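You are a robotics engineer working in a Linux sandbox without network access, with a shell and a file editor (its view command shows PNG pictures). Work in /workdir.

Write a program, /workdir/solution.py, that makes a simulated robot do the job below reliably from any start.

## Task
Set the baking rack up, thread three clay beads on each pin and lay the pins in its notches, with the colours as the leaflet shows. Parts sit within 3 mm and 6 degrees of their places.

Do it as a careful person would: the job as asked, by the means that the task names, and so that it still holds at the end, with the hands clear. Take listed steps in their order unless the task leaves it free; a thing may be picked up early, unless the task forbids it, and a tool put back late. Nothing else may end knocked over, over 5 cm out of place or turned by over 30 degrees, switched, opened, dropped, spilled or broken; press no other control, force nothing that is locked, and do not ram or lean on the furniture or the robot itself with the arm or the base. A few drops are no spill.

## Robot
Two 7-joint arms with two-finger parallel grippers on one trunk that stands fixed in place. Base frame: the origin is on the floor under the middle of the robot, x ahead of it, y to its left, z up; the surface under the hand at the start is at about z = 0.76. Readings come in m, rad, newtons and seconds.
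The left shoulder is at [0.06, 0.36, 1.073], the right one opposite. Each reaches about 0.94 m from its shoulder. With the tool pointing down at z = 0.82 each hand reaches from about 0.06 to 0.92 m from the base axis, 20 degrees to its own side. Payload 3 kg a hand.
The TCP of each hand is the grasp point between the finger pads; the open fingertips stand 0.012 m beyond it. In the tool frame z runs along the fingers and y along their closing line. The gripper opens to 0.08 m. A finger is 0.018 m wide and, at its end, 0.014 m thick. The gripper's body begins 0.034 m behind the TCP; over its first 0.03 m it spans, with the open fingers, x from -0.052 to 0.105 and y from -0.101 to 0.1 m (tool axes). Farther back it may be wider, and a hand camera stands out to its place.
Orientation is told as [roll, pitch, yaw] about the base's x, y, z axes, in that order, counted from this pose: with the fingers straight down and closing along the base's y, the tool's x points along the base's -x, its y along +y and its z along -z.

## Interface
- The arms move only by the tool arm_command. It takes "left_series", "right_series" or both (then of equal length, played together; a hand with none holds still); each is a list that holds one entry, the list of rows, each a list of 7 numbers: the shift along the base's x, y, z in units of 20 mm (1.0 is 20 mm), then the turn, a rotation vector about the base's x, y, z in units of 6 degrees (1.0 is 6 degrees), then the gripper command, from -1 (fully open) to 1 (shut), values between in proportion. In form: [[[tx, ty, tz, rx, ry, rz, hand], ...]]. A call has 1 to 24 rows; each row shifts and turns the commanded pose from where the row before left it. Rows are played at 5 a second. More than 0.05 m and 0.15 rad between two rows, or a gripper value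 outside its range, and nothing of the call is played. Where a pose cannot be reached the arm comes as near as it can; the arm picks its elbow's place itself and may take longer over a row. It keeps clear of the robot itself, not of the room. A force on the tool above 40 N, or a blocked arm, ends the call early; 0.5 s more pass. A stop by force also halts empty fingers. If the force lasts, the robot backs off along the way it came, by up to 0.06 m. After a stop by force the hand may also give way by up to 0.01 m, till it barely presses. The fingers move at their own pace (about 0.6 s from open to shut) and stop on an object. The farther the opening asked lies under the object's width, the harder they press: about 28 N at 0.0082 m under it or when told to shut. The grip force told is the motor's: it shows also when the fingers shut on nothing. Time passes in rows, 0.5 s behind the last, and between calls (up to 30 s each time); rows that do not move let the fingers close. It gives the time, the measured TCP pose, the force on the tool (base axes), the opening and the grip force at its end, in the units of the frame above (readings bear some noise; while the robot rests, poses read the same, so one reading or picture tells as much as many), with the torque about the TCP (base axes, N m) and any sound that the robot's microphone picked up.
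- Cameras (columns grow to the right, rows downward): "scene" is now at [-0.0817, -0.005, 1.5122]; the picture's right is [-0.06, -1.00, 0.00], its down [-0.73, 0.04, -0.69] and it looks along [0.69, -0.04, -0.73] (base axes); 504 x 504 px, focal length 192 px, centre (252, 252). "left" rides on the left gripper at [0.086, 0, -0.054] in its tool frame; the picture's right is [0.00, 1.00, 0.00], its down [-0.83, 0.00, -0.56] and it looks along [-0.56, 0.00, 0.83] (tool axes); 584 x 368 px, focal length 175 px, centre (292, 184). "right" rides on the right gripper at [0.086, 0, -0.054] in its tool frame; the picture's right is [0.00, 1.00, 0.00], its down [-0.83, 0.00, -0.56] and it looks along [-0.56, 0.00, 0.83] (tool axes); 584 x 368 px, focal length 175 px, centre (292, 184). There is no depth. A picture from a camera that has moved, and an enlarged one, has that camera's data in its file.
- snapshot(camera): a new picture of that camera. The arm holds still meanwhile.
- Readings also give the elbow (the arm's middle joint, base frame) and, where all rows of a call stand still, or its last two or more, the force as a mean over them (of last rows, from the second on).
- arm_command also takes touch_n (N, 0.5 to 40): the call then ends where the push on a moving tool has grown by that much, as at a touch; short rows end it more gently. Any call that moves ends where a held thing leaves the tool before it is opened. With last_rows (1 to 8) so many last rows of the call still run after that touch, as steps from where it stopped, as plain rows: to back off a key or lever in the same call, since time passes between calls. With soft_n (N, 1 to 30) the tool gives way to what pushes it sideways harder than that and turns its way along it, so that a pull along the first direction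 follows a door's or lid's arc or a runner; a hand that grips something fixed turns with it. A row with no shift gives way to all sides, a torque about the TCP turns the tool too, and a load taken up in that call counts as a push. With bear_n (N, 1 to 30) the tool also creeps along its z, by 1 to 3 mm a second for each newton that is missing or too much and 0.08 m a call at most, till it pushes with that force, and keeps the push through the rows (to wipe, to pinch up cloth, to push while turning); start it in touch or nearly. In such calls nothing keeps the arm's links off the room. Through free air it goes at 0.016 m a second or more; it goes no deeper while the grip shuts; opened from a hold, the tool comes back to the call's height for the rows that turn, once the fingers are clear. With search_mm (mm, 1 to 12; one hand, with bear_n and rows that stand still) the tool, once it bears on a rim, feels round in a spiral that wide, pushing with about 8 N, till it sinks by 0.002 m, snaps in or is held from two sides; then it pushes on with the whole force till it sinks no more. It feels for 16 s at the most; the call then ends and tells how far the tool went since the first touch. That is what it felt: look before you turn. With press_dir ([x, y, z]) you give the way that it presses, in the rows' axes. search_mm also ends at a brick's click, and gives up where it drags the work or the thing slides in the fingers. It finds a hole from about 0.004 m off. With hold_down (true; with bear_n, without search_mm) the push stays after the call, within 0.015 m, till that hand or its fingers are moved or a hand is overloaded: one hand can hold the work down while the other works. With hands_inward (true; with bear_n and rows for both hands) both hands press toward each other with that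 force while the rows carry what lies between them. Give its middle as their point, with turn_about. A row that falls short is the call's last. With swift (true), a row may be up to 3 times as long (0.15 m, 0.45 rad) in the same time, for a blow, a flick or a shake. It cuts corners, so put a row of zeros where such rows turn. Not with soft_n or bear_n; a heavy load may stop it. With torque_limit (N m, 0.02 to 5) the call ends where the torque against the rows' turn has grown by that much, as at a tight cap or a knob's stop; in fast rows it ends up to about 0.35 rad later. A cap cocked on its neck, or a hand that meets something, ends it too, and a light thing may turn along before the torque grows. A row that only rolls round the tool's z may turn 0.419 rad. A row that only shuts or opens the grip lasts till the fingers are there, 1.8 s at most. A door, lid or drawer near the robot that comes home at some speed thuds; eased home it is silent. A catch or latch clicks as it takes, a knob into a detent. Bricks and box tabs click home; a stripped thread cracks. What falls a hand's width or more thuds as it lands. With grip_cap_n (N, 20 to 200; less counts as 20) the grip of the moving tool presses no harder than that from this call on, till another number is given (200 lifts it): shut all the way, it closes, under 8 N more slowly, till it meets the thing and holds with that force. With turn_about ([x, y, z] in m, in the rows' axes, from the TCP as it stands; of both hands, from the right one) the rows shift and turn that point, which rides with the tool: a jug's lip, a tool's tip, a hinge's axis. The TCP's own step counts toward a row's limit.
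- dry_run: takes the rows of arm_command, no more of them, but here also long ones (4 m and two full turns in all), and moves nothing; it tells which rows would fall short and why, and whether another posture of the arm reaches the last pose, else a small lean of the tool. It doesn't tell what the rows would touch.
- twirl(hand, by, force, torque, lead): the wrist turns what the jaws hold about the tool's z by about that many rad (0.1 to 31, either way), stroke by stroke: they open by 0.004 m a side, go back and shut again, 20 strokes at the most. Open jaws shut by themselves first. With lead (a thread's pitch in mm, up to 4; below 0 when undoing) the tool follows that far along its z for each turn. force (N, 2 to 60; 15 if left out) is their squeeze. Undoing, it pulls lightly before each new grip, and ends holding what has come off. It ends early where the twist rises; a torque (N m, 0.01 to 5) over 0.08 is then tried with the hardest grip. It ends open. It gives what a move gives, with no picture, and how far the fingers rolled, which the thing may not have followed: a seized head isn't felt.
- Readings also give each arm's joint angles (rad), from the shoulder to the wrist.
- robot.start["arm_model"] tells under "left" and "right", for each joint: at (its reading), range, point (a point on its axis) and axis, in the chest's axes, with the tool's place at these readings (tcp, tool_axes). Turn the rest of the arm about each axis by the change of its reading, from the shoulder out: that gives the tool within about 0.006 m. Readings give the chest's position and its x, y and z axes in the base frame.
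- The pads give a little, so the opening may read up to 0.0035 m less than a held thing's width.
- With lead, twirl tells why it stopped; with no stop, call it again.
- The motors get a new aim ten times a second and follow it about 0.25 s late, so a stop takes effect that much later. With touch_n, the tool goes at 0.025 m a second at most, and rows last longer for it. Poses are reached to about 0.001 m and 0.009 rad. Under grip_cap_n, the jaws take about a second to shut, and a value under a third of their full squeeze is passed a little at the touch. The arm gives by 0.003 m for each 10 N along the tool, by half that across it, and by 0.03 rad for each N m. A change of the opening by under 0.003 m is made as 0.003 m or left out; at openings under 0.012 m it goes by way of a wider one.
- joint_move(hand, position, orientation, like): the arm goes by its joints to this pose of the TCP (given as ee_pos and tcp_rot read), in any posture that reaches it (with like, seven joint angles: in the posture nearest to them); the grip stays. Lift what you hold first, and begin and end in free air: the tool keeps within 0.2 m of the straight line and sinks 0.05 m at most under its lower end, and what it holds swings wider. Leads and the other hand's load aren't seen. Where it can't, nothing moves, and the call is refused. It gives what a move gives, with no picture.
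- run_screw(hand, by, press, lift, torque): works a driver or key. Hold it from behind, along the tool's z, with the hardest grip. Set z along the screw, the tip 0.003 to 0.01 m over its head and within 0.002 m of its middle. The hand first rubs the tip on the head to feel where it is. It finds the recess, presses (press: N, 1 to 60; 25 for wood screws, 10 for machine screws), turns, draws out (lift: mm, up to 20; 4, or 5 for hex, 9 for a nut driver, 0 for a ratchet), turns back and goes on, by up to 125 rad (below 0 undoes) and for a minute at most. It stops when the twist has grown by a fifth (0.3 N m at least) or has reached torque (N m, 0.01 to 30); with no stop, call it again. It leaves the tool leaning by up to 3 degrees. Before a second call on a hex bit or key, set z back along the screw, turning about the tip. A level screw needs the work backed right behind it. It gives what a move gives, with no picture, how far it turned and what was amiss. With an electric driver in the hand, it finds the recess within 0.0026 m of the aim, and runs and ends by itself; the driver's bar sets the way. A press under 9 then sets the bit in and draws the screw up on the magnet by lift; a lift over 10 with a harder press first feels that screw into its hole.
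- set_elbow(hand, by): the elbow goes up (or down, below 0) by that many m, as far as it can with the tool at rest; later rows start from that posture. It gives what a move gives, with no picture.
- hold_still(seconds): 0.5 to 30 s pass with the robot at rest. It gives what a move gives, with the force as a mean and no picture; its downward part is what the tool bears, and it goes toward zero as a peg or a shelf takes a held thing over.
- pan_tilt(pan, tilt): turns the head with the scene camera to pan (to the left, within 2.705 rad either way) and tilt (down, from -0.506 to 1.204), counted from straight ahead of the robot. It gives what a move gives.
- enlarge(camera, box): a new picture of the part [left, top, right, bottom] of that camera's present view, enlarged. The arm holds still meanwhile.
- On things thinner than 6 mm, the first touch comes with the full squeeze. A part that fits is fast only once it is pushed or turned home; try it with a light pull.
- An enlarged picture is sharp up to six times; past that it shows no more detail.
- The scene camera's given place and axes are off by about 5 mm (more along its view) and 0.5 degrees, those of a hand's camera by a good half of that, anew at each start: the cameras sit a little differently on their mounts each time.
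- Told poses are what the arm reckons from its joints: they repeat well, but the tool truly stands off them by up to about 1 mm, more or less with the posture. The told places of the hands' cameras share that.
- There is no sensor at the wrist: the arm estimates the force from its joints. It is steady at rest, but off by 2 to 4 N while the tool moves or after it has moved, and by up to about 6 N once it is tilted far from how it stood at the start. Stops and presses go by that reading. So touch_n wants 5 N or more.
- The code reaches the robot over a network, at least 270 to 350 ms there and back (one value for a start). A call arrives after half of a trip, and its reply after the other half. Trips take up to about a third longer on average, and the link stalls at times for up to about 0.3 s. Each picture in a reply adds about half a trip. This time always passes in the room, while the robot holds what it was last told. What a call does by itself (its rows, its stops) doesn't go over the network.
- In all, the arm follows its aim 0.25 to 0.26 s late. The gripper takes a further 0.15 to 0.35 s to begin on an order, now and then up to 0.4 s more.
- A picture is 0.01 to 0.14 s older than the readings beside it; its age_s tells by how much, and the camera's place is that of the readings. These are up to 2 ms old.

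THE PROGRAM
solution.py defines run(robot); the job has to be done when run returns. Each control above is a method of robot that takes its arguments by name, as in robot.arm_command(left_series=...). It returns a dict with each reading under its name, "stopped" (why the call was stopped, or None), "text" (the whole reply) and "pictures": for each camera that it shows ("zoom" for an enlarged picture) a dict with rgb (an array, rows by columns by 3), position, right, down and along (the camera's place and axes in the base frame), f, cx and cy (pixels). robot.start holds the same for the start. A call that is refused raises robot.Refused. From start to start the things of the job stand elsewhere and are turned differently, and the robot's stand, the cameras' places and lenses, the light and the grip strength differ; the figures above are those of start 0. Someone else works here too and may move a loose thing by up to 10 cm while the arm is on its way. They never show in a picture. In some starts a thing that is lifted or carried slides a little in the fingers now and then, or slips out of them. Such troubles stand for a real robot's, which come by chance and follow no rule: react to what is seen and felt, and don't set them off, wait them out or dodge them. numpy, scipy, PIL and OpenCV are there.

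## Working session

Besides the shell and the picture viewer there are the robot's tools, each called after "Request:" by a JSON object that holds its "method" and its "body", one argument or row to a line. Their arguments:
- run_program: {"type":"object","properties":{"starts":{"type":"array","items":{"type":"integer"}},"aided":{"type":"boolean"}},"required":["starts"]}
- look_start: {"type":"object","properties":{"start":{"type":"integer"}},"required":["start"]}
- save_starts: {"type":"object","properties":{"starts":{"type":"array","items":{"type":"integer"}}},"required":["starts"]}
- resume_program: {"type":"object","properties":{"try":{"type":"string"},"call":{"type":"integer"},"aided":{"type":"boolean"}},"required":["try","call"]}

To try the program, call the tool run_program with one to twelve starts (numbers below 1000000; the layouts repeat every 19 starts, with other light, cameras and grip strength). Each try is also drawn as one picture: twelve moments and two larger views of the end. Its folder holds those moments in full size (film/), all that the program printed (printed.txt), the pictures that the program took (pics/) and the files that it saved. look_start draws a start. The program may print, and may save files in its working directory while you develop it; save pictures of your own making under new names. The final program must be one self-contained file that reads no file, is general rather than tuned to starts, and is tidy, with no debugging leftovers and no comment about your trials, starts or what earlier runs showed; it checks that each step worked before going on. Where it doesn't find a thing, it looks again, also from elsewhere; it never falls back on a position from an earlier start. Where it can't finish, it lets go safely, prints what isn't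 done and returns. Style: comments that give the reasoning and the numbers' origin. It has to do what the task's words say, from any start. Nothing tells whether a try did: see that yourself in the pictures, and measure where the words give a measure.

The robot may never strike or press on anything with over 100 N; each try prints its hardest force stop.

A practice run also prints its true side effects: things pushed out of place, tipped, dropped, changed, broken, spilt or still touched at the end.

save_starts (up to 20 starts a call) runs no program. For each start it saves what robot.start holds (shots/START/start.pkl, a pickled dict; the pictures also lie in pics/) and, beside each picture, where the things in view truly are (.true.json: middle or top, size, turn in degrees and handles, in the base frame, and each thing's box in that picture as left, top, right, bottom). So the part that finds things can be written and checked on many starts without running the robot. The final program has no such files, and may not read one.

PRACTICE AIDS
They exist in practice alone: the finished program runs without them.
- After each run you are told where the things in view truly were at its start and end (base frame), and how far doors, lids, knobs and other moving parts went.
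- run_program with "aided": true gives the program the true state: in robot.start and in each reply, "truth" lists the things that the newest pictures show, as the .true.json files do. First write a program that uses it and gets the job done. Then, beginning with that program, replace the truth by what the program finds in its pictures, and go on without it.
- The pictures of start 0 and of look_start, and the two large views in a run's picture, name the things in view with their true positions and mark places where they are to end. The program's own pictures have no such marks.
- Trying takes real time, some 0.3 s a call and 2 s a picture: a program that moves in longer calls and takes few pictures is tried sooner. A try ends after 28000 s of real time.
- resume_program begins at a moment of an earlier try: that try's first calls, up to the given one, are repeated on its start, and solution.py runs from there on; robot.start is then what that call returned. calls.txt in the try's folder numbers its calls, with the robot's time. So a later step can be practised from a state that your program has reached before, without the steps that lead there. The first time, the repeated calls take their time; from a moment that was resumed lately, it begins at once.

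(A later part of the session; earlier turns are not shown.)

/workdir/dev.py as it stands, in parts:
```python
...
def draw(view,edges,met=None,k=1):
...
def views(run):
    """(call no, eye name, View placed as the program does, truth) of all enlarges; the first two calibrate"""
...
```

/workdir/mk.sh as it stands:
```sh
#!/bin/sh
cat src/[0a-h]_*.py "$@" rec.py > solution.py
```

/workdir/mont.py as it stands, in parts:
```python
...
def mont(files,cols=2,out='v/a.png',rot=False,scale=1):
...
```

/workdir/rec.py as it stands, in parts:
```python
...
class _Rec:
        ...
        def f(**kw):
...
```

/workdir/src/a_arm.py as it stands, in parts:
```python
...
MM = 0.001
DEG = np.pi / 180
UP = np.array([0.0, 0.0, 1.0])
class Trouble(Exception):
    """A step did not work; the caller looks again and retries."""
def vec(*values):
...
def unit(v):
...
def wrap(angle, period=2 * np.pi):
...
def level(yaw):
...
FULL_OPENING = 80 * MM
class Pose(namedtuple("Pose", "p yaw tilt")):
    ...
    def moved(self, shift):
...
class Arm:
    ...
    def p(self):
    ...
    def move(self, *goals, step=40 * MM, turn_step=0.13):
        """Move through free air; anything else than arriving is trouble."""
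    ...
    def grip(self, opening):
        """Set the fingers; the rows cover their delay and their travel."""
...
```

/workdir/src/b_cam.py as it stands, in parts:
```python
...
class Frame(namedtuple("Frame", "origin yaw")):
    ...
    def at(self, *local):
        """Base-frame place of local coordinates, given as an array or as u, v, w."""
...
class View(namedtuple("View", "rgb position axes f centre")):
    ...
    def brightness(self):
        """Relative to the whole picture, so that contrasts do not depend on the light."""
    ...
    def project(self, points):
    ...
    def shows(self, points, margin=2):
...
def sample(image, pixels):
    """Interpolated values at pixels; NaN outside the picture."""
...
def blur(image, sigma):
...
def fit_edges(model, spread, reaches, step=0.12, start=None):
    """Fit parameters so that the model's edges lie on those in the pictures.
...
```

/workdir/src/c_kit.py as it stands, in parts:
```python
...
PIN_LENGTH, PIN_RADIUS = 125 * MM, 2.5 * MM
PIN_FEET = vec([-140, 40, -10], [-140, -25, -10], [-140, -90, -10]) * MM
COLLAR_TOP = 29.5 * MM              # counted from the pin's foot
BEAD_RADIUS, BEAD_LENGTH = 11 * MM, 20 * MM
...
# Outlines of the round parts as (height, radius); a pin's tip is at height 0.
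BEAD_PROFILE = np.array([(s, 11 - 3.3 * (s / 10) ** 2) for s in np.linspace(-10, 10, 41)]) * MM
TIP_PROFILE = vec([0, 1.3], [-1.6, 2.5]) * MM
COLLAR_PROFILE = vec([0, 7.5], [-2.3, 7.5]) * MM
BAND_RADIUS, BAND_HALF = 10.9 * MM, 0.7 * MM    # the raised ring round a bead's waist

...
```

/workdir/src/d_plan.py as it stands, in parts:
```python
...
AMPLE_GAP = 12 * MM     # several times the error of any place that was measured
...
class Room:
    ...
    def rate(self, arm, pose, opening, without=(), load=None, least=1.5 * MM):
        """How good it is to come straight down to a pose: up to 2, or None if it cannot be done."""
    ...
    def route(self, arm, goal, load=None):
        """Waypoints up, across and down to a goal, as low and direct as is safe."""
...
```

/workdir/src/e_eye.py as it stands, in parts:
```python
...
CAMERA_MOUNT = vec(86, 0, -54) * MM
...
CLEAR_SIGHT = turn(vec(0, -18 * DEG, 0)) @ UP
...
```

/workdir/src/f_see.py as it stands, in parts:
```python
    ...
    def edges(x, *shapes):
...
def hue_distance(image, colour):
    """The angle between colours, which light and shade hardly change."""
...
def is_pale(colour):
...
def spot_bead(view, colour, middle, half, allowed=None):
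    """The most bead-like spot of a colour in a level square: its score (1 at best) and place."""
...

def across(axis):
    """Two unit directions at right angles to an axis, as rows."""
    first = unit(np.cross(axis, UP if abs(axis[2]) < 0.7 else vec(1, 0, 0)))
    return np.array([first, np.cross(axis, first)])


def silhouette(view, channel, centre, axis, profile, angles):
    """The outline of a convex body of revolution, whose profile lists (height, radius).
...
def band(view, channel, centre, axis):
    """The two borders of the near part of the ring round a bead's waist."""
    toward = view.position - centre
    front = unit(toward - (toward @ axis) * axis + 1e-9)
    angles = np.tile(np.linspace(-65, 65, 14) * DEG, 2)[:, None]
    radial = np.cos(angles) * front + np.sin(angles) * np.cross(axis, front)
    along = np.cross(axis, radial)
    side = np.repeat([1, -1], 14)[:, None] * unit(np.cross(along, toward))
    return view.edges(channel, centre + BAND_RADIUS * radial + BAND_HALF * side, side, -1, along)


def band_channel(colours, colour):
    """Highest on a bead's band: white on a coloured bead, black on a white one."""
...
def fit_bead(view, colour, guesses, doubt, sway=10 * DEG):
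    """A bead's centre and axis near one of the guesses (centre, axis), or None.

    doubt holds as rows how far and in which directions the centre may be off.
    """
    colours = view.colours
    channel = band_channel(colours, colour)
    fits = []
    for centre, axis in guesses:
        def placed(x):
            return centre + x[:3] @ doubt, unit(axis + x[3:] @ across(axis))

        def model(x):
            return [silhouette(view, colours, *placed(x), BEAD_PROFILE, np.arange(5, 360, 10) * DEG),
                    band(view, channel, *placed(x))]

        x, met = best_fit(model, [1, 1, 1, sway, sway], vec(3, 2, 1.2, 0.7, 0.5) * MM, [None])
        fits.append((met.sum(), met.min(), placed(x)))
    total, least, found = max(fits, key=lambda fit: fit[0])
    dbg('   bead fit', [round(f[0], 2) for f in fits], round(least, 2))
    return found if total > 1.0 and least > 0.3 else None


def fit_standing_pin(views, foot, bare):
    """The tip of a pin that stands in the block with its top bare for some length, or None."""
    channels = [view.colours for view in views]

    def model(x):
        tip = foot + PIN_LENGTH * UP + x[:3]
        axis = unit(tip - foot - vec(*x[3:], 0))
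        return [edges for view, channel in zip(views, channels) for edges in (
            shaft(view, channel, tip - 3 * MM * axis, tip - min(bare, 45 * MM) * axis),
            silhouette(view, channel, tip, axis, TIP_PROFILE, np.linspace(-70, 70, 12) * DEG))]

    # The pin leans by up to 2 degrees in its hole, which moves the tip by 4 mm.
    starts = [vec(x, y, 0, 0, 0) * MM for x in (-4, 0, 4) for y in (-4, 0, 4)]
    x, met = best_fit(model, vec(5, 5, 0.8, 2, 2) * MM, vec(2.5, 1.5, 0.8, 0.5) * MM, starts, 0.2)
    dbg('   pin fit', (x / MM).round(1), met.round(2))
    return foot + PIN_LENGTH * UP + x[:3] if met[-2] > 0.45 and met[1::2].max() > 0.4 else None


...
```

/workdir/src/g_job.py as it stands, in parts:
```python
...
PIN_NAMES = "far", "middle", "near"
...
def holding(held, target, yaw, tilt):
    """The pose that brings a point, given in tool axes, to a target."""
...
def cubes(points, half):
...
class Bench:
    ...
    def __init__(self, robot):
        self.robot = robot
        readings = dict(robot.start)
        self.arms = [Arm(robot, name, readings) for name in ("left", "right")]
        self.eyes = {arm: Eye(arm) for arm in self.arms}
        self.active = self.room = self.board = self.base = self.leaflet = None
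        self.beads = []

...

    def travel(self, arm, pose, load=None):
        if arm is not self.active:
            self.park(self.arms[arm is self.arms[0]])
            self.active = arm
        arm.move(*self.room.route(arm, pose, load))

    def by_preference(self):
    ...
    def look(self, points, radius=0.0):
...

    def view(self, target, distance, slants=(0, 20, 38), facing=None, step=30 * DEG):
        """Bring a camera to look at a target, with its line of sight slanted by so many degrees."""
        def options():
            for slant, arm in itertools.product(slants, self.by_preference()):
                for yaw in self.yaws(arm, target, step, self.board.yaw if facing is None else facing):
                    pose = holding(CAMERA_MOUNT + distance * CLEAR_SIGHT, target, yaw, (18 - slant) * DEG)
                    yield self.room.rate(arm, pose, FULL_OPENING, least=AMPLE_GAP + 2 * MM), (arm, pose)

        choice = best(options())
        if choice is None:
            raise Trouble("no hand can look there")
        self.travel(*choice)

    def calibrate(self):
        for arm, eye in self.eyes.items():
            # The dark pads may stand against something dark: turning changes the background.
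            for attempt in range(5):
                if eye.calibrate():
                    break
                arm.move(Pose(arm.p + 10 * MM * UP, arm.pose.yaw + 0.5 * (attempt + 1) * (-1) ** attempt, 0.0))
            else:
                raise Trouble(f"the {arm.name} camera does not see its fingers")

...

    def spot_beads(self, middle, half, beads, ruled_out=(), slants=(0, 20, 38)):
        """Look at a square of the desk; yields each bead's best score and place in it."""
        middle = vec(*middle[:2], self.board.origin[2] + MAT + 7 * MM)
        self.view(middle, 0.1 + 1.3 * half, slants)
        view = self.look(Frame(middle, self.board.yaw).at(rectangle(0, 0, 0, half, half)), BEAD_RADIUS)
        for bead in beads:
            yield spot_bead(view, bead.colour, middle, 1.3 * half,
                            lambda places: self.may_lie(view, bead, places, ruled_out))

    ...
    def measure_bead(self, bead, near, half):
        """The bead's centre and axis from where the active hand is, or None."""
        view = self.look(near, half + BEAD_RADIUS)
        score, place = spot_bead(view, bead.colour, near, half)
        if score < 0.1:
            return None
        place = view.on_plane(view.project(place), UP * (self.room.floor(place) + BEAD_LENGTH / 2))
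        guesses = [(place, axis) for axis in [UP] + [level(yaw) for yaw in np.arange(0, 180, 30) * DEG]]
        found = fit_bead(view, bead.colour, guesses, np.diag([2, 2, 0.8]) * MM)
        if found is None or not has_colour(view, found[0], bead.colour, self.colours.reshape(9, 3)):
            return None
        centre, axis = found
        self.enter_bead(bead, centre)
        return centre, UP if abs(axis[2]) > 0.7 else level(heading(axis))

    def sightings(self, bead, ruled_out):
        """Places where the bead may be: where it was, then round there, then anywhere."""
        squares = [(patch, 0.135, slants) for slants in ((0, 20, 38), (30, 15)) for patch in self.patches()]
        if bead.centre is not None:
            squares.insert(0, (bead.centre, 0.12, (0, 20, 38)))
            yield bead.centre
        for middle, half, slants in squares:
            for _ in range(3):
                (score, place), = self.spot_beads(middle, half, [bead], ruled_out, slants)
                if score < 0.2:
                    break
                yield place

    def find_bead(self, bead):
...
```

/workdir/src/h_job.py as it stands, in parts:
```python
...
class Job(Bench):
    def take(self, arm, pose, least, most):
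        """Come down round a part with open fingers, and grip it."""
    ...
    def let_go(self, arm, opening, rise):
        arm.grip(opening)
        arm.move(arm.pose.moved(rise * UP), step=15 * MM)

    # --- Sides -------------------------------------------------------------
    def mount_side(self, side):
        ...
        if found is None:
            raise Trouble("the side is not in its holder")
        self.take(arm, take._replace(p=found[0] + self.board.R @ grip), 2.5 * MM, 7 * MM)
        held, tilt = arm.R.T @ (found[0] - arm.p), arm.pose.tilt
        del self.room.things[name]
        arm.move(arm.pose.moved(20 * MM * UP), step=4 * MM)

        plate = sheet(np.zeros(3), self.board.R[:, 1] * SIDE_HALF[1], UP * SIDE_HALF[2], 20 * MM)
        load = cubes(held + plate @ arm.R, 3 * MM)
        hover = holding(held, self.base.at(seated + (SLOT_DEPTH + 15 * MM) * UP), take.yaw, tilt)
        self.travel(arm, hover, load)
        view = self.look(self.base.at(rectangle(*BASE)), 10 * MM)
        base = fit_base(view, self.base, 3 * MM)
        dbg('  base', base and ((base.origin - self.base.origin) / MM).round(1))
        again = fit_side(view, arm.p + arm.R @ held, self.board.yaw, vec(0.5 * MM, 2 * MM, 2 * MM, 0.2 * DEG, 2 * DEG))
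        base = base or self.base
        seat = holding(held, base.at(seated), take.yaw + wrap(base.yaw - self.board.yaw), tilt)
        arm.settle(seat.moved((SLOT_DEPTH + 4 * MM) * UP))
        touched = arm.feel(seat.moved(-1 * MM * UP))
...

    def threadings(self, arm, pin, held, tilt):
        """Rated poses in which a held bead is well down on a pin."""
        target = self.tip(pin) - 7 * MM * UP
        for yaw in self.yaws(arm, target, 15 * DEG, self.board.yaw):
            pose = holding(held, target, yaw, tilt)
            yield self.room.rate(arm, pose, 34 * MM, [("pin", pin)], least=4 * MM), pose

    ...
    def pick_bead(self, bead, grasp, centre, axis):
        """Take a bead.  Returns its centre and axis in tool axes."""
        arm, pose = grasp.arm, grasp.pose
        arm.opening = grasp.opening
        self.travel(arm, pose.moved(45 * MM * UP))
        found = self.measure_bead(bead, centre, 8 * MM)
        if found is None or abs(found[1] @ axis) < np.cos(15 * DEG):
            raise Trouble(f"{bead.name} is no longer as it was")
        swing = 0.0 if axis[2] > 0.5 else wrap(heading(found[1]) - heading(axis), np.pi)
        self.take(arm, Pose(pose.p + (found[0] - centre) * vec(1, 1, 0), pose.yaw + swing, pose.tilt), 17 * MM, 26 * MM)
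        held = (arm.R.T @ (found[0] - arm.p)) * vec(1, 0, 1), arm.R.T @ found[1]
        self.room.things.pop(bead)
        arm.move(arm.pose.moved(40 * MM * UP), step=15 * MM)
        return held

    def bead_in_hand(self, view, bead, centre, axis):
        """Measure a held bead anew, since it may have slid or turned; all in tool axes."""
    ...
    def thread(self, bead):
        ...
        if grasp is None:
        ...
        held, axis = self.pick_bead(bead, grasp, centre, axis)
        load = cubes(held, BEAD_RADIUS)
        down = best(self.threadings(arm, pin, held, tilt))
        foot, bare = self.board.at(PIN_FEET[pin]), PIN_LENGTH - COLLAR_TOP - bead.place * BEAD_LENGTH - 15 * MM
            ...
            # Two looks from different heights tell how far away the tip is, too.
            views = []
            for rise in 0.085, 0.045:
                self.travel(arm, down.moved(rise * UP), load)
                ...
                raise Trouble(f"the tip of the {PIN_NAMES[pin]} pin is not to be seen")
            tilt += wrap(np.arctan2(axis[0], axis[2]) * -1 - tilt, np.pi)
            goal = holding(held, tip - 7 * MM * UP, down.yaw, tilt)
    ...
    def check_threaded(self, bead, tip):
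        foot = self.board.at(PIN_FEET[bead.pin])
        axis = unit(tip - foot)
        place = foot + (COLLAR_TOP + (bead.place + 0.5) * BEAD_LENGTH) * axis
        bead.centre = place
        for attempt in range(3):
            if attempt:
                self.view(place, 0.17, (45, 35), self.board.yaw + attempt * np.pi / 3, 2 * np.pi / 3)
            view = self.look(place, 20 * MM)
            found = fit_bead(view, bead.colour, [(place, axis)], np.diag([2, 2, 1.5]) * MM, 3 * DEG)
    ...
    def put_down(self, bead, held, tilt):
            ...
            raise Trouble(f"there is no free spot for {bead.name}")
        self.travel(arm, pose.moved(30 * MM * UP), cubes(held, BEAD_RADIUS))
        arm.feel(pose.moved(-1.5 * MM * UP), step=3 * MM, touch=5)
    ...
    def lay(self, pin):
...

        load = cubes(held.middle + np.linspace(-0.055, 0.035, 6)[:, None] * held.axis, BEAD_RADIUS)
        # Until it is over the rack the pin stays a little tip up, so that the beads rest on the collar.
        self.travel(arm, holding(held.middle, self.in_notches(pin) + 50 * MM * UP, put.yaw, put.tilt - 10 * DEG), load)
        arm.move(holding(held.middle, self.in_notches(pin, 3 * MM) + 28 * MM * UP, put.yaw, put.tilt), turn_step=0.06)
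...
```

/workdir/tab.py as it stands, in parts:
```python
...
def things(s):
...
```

View /workdir/v/a.png

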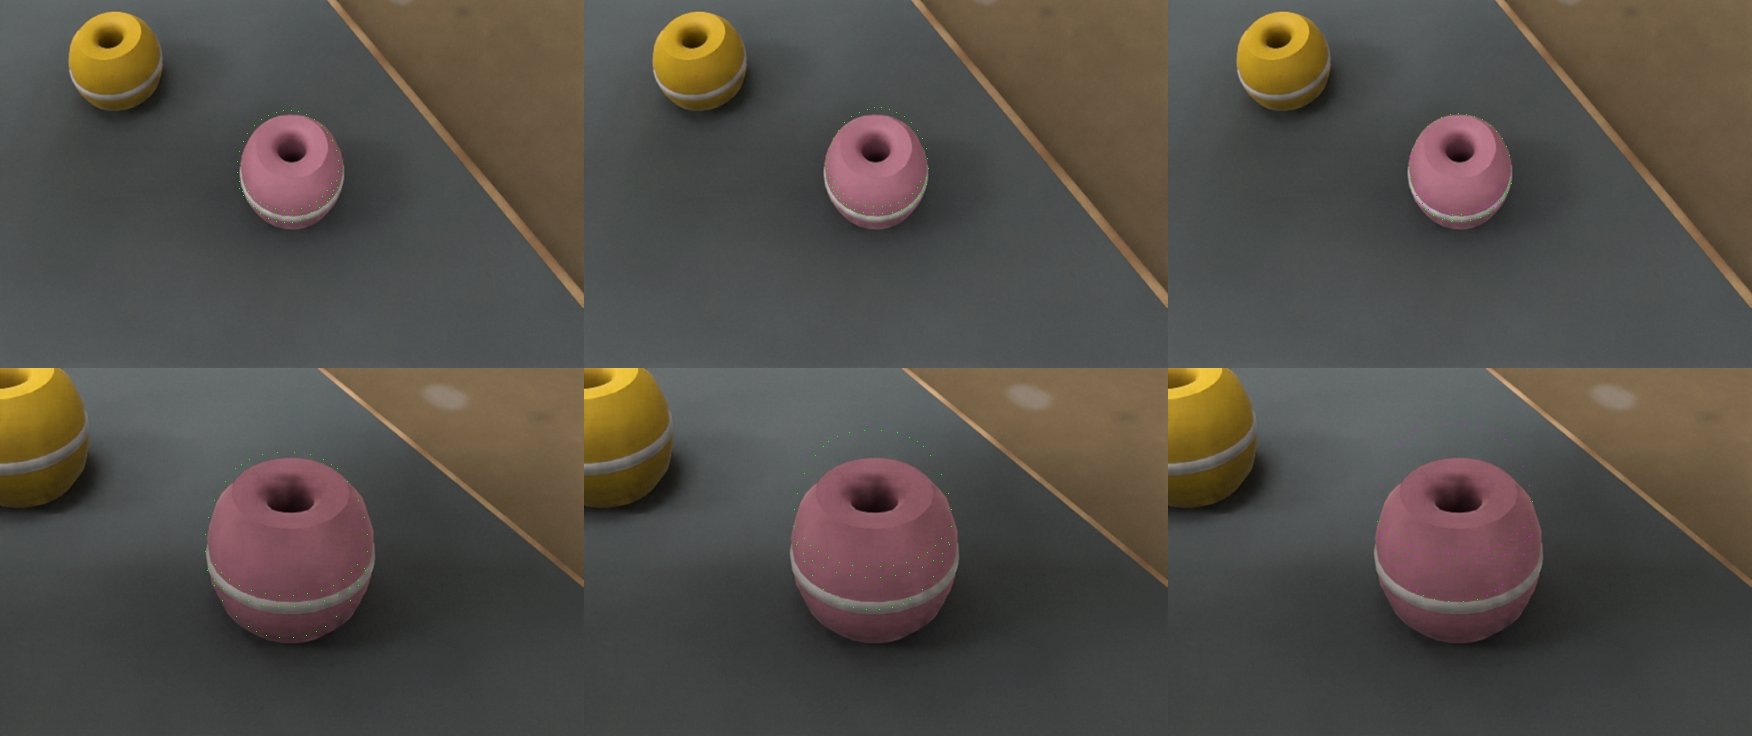

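```bash
cd /workdir && cat > t1.py <<'E'
from dev import *
S=views('runs/016_start1')
pink=vec(170,100,125); purple=vec(90,50,130)
cases=[(36,vec(0.583,-0.247,0.779),UP,pink),(37,vec(0.583,-0.247,0.779),UP,pink),(39,vec(0.583,-0.247,0.779),UP,pink),(38,vec(0.583,-0.247,0.779),UP,pink)]
for k in (17,18,28,29):
    s=S[k]; 
    t=min((t for t in s.truth if t['name']=='clay bead'),key=lambda t:np.linalg.norm(vec(*t['centre'])[:2]-s.p[:2])); print(k,t)
    c=vec(*t['centre']); f=fit_bead(s.view,purple,[(c,level(a*DEG)) for a in range(0,180,15)],np.diag([2,2,.8])*MM); print(f)
    cases.append((k,f[0],f[1],purple))
def prof(R0,Rf,p,L=10): return np.array([(s*L/10,R0-(R0-Rf)*abs(s/10)**p) for s in np.linspace(-10,10,401)])*MM
import dev
chs=[(S[k].view.colours,band_channel(S[k].view.colours,col)) for k,_,_,col in cases]
def model(x):
    out=[]
    P=prof(10.7+x[0],7.2+x[1],2+x[2],10+x[5])
    dev.BAND_RADIUS=(10.9+x[3])*MM; dev.BAND_HALF=(0.7+x[4])*MM
    for j,(k,c,a,col) in enumerate(cases):
        y=x[6+5*j:11+5*j]; cen=c+y[:3]; ax=unit(a+y[3:]@across(a)); v=S[k].view
        out+=[silhouette(v,chs[j][0],cen,ax,P,np.arange(2,360,4)*DEG),band(v,chs[j][1],cen,ax)]
    return out
spread=[.5,.8,.5,.3,.2,.05]+[1.5*MM,1.5*MM,.4*MM,1*DEG,1*DEG]*4+[1.5*MM,1.5*MM,.6*MM,8*DEG,8*DEG]*4
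x,met=fit_edges(model,spread,vec(2,1.5,1,.7,.5,.3,.3)*MM,0.3)
print(x[:6]+[10.7,7.2,2,10.9,.7,10]); print((x[6:].reshape(-1,5)/[MM,MM,MM,DEG,DEG]).round(2)); print([round(m.mean(),2) for m in met])
E_=model(x); ims=[]
for j,(k,c,a,col) in enumerate(cases):
    im=draw(S[k].view,E_[2*j:2*j+2],met[2*j:2*j+2],2); p=(S[k].view.project(c)*2).astype(int); ims.append(im[max(p[1]-220,0):p[1]+220,p[0]-220:p[0]+220])
mont(ims,4,rot=True)
E
python t1.py | cut -c1-300
```

```text
17 {'name': 'clay bead', 'centre': [0.448, -0.086, 0.77], 'size': [0.022, 0.022, 0.02], 'yaw': 68.0, 'tilt': 90, 'foot_top_z': [0.756, 0.785]}
   bead fit [np.float64(1.21), np.float64(0.58), np.float64(0.45), np.float64(0.28), np.float64(0.36), np.float64(0.47), np.float64(0.45), np.float64(0.37), np.float64(0.35), np.float64(1.32), np.float64(1.29), np.float64(1.29)] 0.57
(array([ 0.44746764, -0.08645668,  0.76989433]), array([-0.9199222 ,  0.39076868, -0.03229524]))
18 {'name': 'clay bead', 'centre': [0.448, -0.086, 0.77], 'size': [0.022, 0.022, 0.02], 'yaw': 68.0, 'tilt': 90, 'foot_top_z': [0.756, 0.785]}
   bead fit [np.float64(1.25), np.float64(0.47), np.float64(0.22), np.float64(0.5), np.float64(0.47), np.float64(0.53), np.float64(0.54), np.float64(0.4), np.float64(0.35), np.float64(1.25), np.float64(1.22), np.float64(1.25)] 0.5
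(array([ 0.44774359, -0.08600492,  0.76948885]), array([ 0.92587253, -0.37558265, -0.04120341]))
28 {'name': 'clay bead', 'centre': [0.657, 0.374, 0.77], 'size': [0.022, 0.022, 0.02], 'yaw': -48.0, 'tilt': 90, 'foot_top_z': [0.756, 0.785]}
   bead fit [np.float64(0.4), np.float64(1.36), np.float64(1.36), np.float64(1.38), np.float64(1.38), np.float64(1.38), np.float64(0.36), np.float64(0.54), np.float64(0.54), np.float64(0.47), np.float64(0.48), np.float64(0.45)] 0.61
(array([0.65676753, 0.37300882, 0.76888337]), array([ 0.72764396,  0.68482985, -0.03927282]))
29 {'name': 'clay bead', 'centre': [0.657, 0.374, 0.77], 'size': [0.022, 0.022, 0.02], 'yaw': -48.0, 'tilt': 90, 'foot_top_z': [0.756, 0.785]}
   bead fit [np.float64(0.34), np.float64(0.4), np.float64(1.31), np.float64(1.22), np.float64(1.31), np.float64(0.32), np.float64(0.31), np.float64(0.44), np.float64(0.53), np.float64(0.47), np.float64(0.52), np.float64(0.42)] 0.54
(array([0.65676492, 0.37292598, 0.76914853]), array([ 0.74548059,  0.6654286 , -0.03825517]))
[11.2013756   7.60106567  2.5066909  10.5425624   1.03253534 10.01593197]
[[-1.31 -0.23 -0.02 -0.46 -1.18]
 [-1.   -0.06 -0.39  0.23  0.21]
 [-0.82  0.03 -0.42  0.13  0.24]
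 [-1.01  0.14  0.02 -0.39 -1.39]
 [-0.14 -0.05  0.32 -0.74 -2.79]
 [-0.15  0.06  0.54  0.31 -1.4 ]
 [ 0.18 -0.07 -0.21  1.4  -0.44]
 [-0.   -0.07  0.15 -0.43 -1.15]]
[np.float64(0.96), np.float64(0.43), np.float64(0.97), np.float64(0.5), np.float64(0.98), np.float64(0.5), np.float64(0.97), np.float64(0.46), np.float64(0.79), np.float64(0.86), np.float64(0.9), np.float64(0.89), np.float64(0.88), np.float64(0.82), np.float64(0.92), np.float64(0.86)]
```

View /workdir/v/a.png

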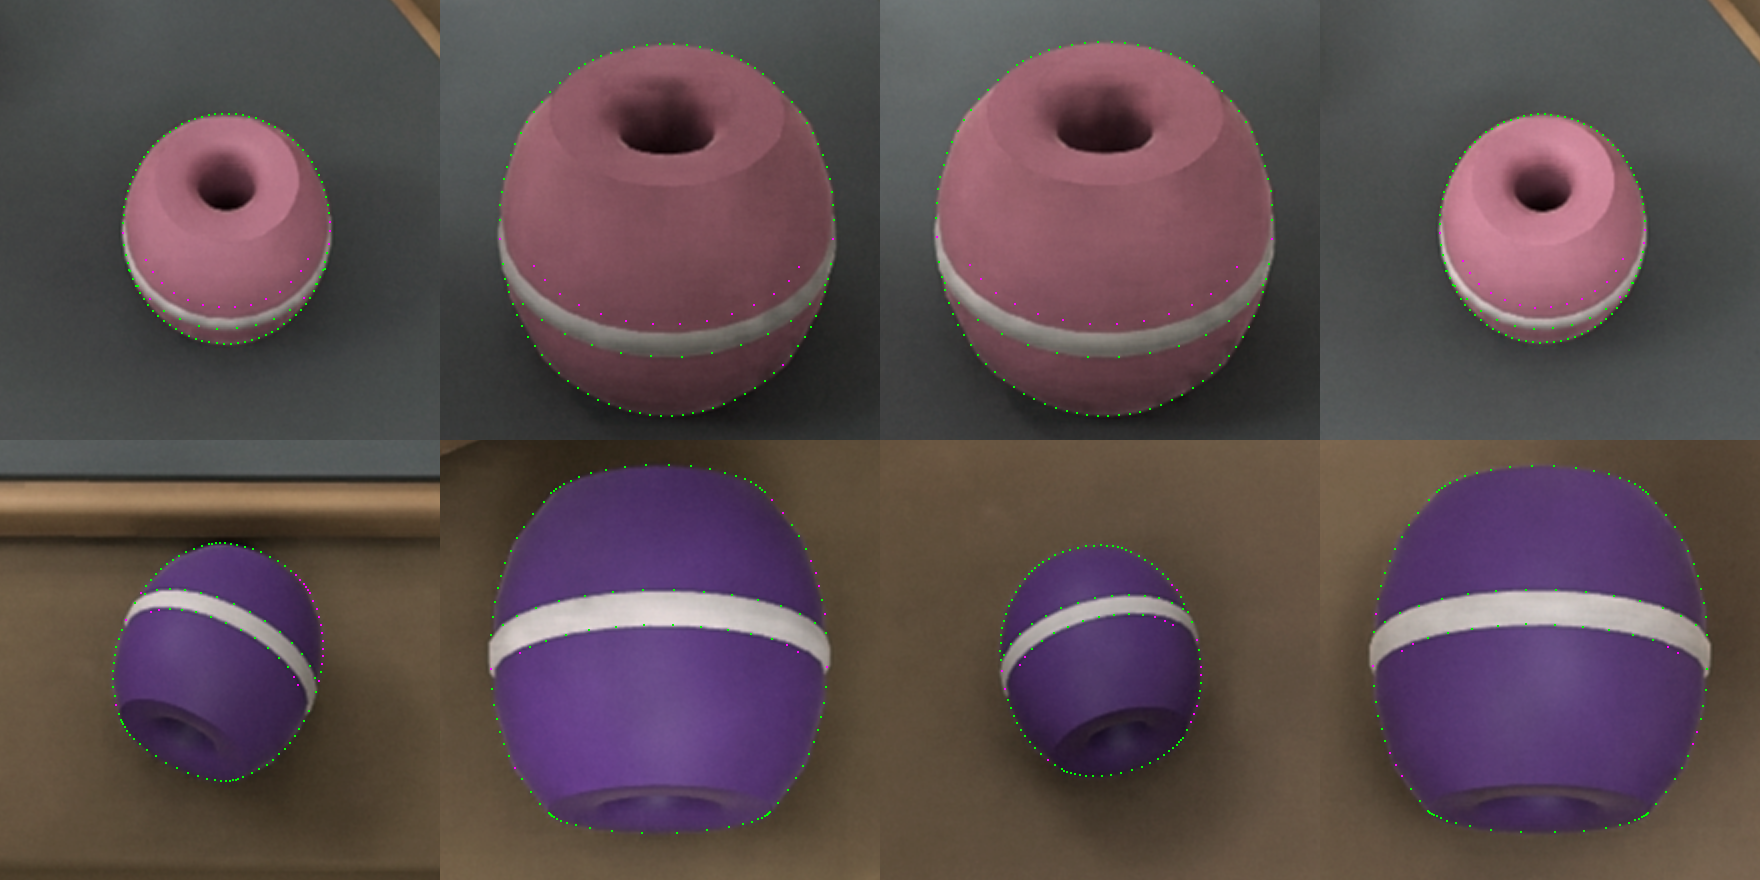

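```bash
cd /workdir && python - <<'E'
import re
p='src/f_see.py'; s=open(p).read()
s=s.replace('''    along = np.cross(axis, radial)
    side = np.repeat([1, -1], 14)[:, None] * unit(np.cross(along, toward))
    return view.edges(channel, centre + BAND_RADIUS * radial + BAND_HALF * side, side, -1, along)''','''    side = np.repeat([1, -1], 14)[:, None] * axis
    return view.edges(channel, centre + BAND_RADIUS * radial + BAND_HALF * side, side, -1, np.cross(axis, radial))''')
s=s.replace("[round(f[0], 2) for f in fits], round(least, 2))","np.array([f[0] for f in fits]).round(1), round(least, 2))")
open(p,'w').write(s)
E
sed -i 's/(10.9+x\[3\])/(11.1+x[3])/; s/(0.7+x\[4\])/(1.1+x[4])/; s/\[10.7,7.2,2,10.9,.7,10\]/[10.7,7.2,2,11.1,1.1,10]/; s/; print(k,t)//; s/; print(f)//' t1.py; python t1.py | tail -10| cut -c1-300
```

```text
[11.19349989  7.52467017  2.52001541 10.9387467   1.12868387 10.07122813]
[[-1.41 -0.17  0.12 -0.18 -0.59]
 [-1.04 -0.03 -0.35  0.2   0.04]
 [-0.88  0.06 -0.37  0.12  0.04]
 [-1.13  0.2   0.24 -0.14 -0.65]
 [-0.16 -0.21  0.43 -0.52 -1.42]
 [-0.2   0.    0.62 -1.48  1.82]
 [ 0.35  0.01 -0.75  0.25 -1.99]
 [-0.01 -0.1   0.19 -1.14 -2.  ]]
[np.float64(0.97), np.float64(0.79), np.float64(0.98), np.float64(0.96), np.float64(0.98), np.float64(0.93), np.float64(0.99), np.float64(0.79), np.float64(0.79), np.float64(1.0), np.float64(0.9), np.float64(1.0), np.float64(0.87), np.float64(1.0), np.float64(0.89), np.float64(1.0)]
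```

```bash
cd /workdir && python - <<'E'
p='src/c_kit.py'; s=open(p).read()
s=s.replace("np.array([(s, 11 - 3.3 * (s / 10) ** 2) for s in np.linspace(-10, 10, 41)]) * MM","np.array([(s, 11.1 - 3.6 * abs(s / 10) ** 2.5) for s in np.linspace(-10, 10, 41)]) * MM")
s=s.replace("BAND_RADIUS, BAND_HALF = 10.9 * MM, 0.7 * MM    # the raised ring round a bead's waist","BAND_HALF = 1.1 * MM                # half the width of the stripe round a bead's waist")
open(p,'w').write(s)
p='src/f_see.py'; s=open(p).read()
s=s.replace("BAND_RADIUS * radial","BEAD_RADIUS * radial").replace("near part of the ring round","near part of the stripe round")
a=s.index("def spot_bead"); b=s.index("def across")
s=s[:a]+'''def spot_bead(view, colour, middle, half, normal=UP, allowed=None):
    """The most bead-like spot of a colour in a square: its score (1 at best) and place."""
    cell = 1.5 * MM
    n = int(half / cell) + 14
    grid = np.mgrid[-n:n + 1, -n:n + 1].transpose(1, 2, 0) * cell
    places = middle + grid @ across(normal)
    image = sample(view.rgb, view.project(places))
    # A bead and its drawing differ by up to 4 degrees, two beads by 8 and more.
    like = np.exp(-(hue_distance(image, colour) / (7 * DEG)) ** 2)
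    if is_pale(colour):
        # White has the mat's hue and differs from it only in brightness.
        light = np.nan_to_num(image.mean(2), nan=view.rgb.mean())
        around = cv2.medianBlur(np.uint8(np.clip(light, 1, 255)), 37)
        like *= np.clip((light / around - 1.1) / 0.4, 0, 1)
    distance = np.hypot(*np.mgrid[-12:13, -12:13]) * cell / BEAD_RADIUS
    disc, ring = distance < 1, (distance > 1.25) & (distance < 1.65)
    score = cv2.filter2D(np.float32(np.nan_to_num(like)), -1, np.float32(disc / disc.sum() - 1.5 * ring / ring.sum()))
    usable = view.shows(places, 6) & (np.abs(grid).max(2) <= half)
    score[~(usable if allowed is None else usable & allowed(places))] = -1
    best = np.unravel_index(blur(score, 1).argmax(), score.shape)
    return float(score[best]), places[best]


'''+s[b:]
open(p,'w').write(s)

p='src/g_job.py'; s=open(p).read()
s=s.replace('''            yield spot_bead(view, bead.colour, middle, 1.3 * half,
                            lambda''','''            yield spot_bead(view, bead.colour, middle, 1.3 * half, UP,
                            lambda''')
s=s.replace("score, place = spot_bead(view, bead.colour, near, half)","score, place = spot_bead(view, bead.colour, near, half, unit(near - view.position))")
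a=s.index("    def view(self"); b=s.index("    def calibrate")
s=s[:a]+'''    def view(self, target, distance, slants=(0, 20, 38), facing=None, step=30 * DEG, unlike=()):
        """Bring a camera to look at a target, with its line of sight slanted by so many degrees.

        It faces in the given direction or some steps off it, and at 45 degrees
        or more to the directions listed in unlike.  A hand that holds
        something does the looking itself.
        """
        def options():
            for slant, arm in itertools.product(slants, self.by_preference()[:1 if self.load is not None else 2]):
                for yaw in self.yaws(arm, target, step, self.board.yaw if facing is None else facing):
                    if all(abs(wrap(yaw - other, np.pi)) > 44 * DEG for other in unlike):
                        pose = holding(CAMERA_MOUNT + distance * CLEAR_SIGHT, target, yaw, (18 - slant) * DEG)
                        yield self.room.rate(arm, pose, FULL_OPENING, (), self.load, AMPLE_GAP + 2 * MM), (arm, pose)

        choice = best(options())
        if choice is None:
            raise Trouble("no hand can look there")
        self.travel(*choice)

'''+s[b:]
s=s.replace("def travel(self, arm, pose, load=None):","def travel(self, arm, pose):").replace("arm.move(*self.room.route(arm, pose, load))","arm.move(*self.room.route(arm, pose, self.load))")
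s=s.replace("self.active = self.room = self.board = self.base = self.leaflet = None","self.active = self.load = self.room = self.board = self.base = self.leaflet = None")
open(p,'w').write(s)

p='src/h_job.py'; s=open(p).read()
s=s.replace('''        arm.grip(opening)
        arm.move(arm.pose.moved(rise''','''        arm.grip(opening)
        self.load = None
        arm.move(arm.pose.moved(rise''')
s=s.replace("        load = cubes(held + plate @ arm.R, 3 * MM)","        self.load = cubes(held + plate @ arm.R, 3 * MM)").replace("self.travel(arm, hover, load)","self.travel(arm, hover)")
s=s.replace("        self.room.things.pop(bead)\n","        self.room.things.pop(bead)\n        self.load = cubes(held[0], BEAD_RADIUS)\n")
s=s.replace("        load = cubes(held, BEAD_RADIUS)\n","")
a=s.index("        down = best(self.threadings"); b=s.index("            tilt += wrap(")
s=s[:a]+'''        for _ in range(3):
            tip = self.measure_pin(pin)
            down = best(self.threadings(arm, pin, held, tilt))
            self.travel(arm, down.moved(40 * MM * UP))
            held, axis = self.bead_in_hand(self.look(arm.p + arm.R @ held, 18 * MM), bead, held, axis)
'''+s[b:]
s=s.replace('''    def threadings(self''','''    def measure_pin(self, pin):
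        """The tip of a standing pin.  Each look tells its place across the view, so it takes two."""
        foot = self.board.at(PIN_FEET[pin])
        stack = sum(bead.threaded for bead in self.beads if bead.pin == pin) * BEAD_LENGTH
        bare = min(PIN_LENGTH - COLLAR_TOP - stack - 12 * MM, 45 * MM)
        middle = self.tip(pin) - bare / 2 * UP
        views, yaws = [], []
        for _ in range(4):
            self.view(middle, 0.13, (45, 35, 55), step=15 * DEG, unlike=yaws[-2:])
            yaws.append(self.active.pose.yaw)
            views.append(self.look([self.tip(pin), self.tip(pin) - bare * UP], 10 * MM))
            tip = fit_standing_pin(views, foot, bare) if len(views) > 1 else None
            if tip is not None:
                return tip
        raise Trouble(f"the tip of the {PIN_NAMES[pin]} pin is not to be seen")

    def threadings(self''')
s=s.replace('''            if attempt:
                self.view(place, 0.17, (45, 35), self.board.yaw + attempt * np.pi / 3, 2 * np.pi / 3)
''','''            self.view(place, 0.17, (45, 35), step=15 * DEG, unlike=[self.board.yaw + np.pi / 2] + [self.active.pose.yaw] * attempt)
''')
s=s.replace("self.travel(arm, pose.moved(30 * MM * UP), cubes(held, BEAD_RADIUS))","self.travel(arm, pose.moved(30 * MM * UP))")
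a=s.index("        views = []\n        for rise in 0.09, 0.04"); b=s.index("        axis = unit(tip - foot)\n        self.take(arm, take._replace(p=tip")
s=s[:a]+'''        self.travel(arm, take.moved(60 * MM * UP))
        tip = self.measure_pin(pin)
        self.travel(arm, take.moved(35 * MM * UP))
'''+s[b:]
s=s.replace("        load = cubes(held.middle +","        self.load = cubes(held.middle +").replace("put.tilt - 10 * DEG), load)","put.tilt - 10 * DEG))")
open(p,'w').write(s)
p='src/f_see.py'; s=open(p).read()
s=s.replace("tip - min(bare, 45 * MM) * axis","tip - bare * axis")
s=s.replace("if met[-2] > 0.45 and met[1::2].max() > 0.4 else None","if np.sort(met[::2])[-2] > 0.6 and met[1::2].max() > 0.4 else None")
open(p,'w').write(s)
E
./mk.sh; python -c "import solution"
```

```text
(no output)
```

Request:
{"method": "run_program", "body": {
  "starts": [1],
  "aided": true
}}

```text
start 1: the program ran to its end; ended at 659 s after 359 calls; force stops 0; side effects: none; picture: runs/017_start1/film.png
truly, at the start (base frame, m): notched rack side middle [0.635, 0.265, 0.797], turned -90.0 degrees; notched rack side middle [0.635, 0.225, 0.797], turned -90.0 degrees; bead pin middle [0.57, 0.15, 0.835], turned -90.0 degrees; clay bead middle [0.448, -0.086, 0.77], turned 68.0 degrees; clay bead middle [0.583, -0.247, 0.779], turned -13.0 degrees; clay bead middle [0.553, -0.056, 0.779], turned 36.0 degrees; bead pin middle [0.635, 0.15, 0.835], turned -90.0 degrees; clay bead middle [0.506, 0.018, 0.779], turned -9.0 degrees; clay bead middle [0.509, -0.236, 0.779], turned 46.0 degrees; clay bead middle [0.508, -0.068, 0.779], turned -38.0 degrees; bead pin middle [0.7, 0.15, 0.835], turned -90.0 degrees; clay bead middle [0.776, -0.299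, 0.77], turned -49.0 degrees; clay bead middle [0.631, -0.224, 0.779], turned -76.0 degrees; clay bead middle [0.635, -0.113, 0.779], turned 73.0 degrees; bead board middle [0.62, 0.01, 0.775], turned -90.0 degrees; baking rack base middle [0.66, 0.01, 0.776], turned -90.0 degrees
truly, at the end (base frame, m): notched rack side middle [0.659, 0.048, 0.797], turned -90.0 degrees; notched rack side middle [0.659, -0.028, 0.797], turned -90.0 degrees; bead pin middle [0.619, 0.008, 0.809], turned -180.0 degrees; clay bead middle [0.7, 0.032, 0.809], turned 179.0 degrees; clay bead middle [0.7, 0.012, 0.809], turned 179.0 degrees; clay bead middle [0.699, -0.009, 0.809], turned 180.0 degrees; bead pin middle [0.659, 0.009, 0.809], turned 180.0 degrees; clay bead middle [0.659, 0.031, 0.809], turned 180.0 degrees; clay bead middle [0.659, 0.011, 0.809], turned 0.0 degrees; clay bead middle [0.659, -0.009, 0.809], turned 180.0 degrees; bead pin middle [0.7, 0.009, 0.809], turned 0.0 degrees; clay bead middle [0.619, 0.031, 0.809], turned -180.0 degrees; clay bead middle [0.619, 0.011, 0.809], turned -180.0 degrees; clay bead middle [0.619, -0.009, 0.809], turned 0.0 degrees; baking rack base middle [0.66, 0.01, 0.776], turned -90.0 degrees; bead board middle [0.62, 0.01, 0.775], turned -90.0 degrees
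9
   pin fit [ 0.2 -0.   0.2  0.1  0.1] [0.83 0.5  0.88 0.92]
   bead fit [1.8 1.8 0.4 1.6] 0.86
  in hand [-0.6 -0.   0.2] [ 0.3 -0.2  0. ]
  thread tilt 0 touched False [-0.1  0.5  0.4] [ 0.4 -0.3  0.6]
   bead fit [1.9] 0.89
   bead fit [1.8 0.5 0.6 0.6 0.3 0.5 0.3] 0.79
bead 2 of the near pin right tilt 0 open 0.04
   bead fit [2.  0.8 1.1 1.1 0.5 0.4 0.5] 0.96
   pin fit [ 0.1 -0.2 -0.  -1.1  0.3] [0.88 1.   0.54 0.83]
   pin fit [ 0.2 -0.2 -0.1 -0.2  0.1] [0.79 1.   0.62 0.83 1.   0.92]
   bead fit [1.8 1.8 0.4 1.8] 0.83
  in hand [-0.3 -0.   0.5] [ 0.5  0.2 -0. ]
  thread tilt 0 touched False [-0.6  0.4  0.8] [0.6 0.3 0.2]
   bead fit [1.8] 0.83
   bead fit [1.1 0.4 0.5 0.4 0.5 0.4 0.5] 0.5
bead 3 of the near pin right tilt 0 open 0.04
   bead fit [1.8 0.3 0.4 0.9 0.9 0.8 0.4] 0.81
   pin fit [ 0.3 -0.  -0.1 -0.5  0.6] [0.88 0.75 0.92 0.83]
   bead fit [1.8 1.8 0.7 1.9] 0.86
  in hand [ 0.5  0.  -0.8] [ 0.4 -0.4  0. ]
  thread tilt 0 touched False [0.2 0.3 0.2] [ 0.6 -0.1 -0.2]
   bead fit [1.8] 0.83
pin 0 right -45
   pin fit [ 0.4 -0.1  0.2 -0.3  0.3] [1.   1.   0.92 0.83]
   skewer fit [-5.8 -0.1  0.4 -1.1 25.8 -0.5  0.1 -0.2 -0. ] [0.9 0.9 0.9 0.8 1.  0.6 0.9 0.6 1.  1.  0.9]
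  base [ 0.4 -0.1  0.6]
  lay touched False False [-0.8  0.1 -0.5] [-0.3 -0.7  1.7]
pin 1 right -45
   pin fit [ 5.2 -3.1 -0.  -0.5  0.7] [0.71 1.   1.   0.5 ]
   skewer fit [  0.    0.5   1.2 -15.4  25.3   0.   -0.    0.   -0. ] [1.  0.6 1.  0.8 0.8 1.  0.7 0.5 1.  0.8 0.8]
  base [-0.1  0.2  0.1]
  lay touched False False [-0.1  0.4 -0.9] [ 1.  -1.  -0.1]
pin 2 right -45
   pin fit [ 0.3  0.1 -0.2  0.5  0.1] [1.   1.   1.   0.75]
   skewer fit [ 0.5 -0.2  1.7 -5.1 25.9 -0.1 -0.1 -0.   0.1] [0.9 0.6 0.9 0.8 1.  1.  0.5 0.4 1.  0.5 1. ]
  base None
  lay touched False False [ 0.4  0.  -0.2] [2.1 0.5 2.2]
   skewer fit [ 0.4  2.4  1.1  5.6 -2.4  0.7 -0.1  0.   0.1] [1.  0.9 1.  0.9 0.8 0.7 0.8 0.9 0.9 0.9 0.2]
  laid 0 [ 0.4 -2.4 -1.1] [-0.3  0.1] [-1.  -1.9 -2.8]
Traceback (most recent call last):
  File "solution.py", line 1553, in run
    try: _job(r)
         ~~~~^^^
  File "solution.py", line 1536, in run
    Job(robot).do()
    ~~~~~~~~~~~~~^^
  File "solution.py", line 1530, in do
    self.slide_beads(pin, self.measure_laid(pin))
    ~~~~~~~~~~~~~~~~^^^^^^^^^^^^^^^^^^^^^^^^^^^^^
  File "solution.py", line 1494, in slide_beads
    raise Trouble(f"no hand can get at the beads of the {PIN_NAMES[pin]} pin")
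<run_path>.Trouble: no hand can get at the beads of the far pin
```

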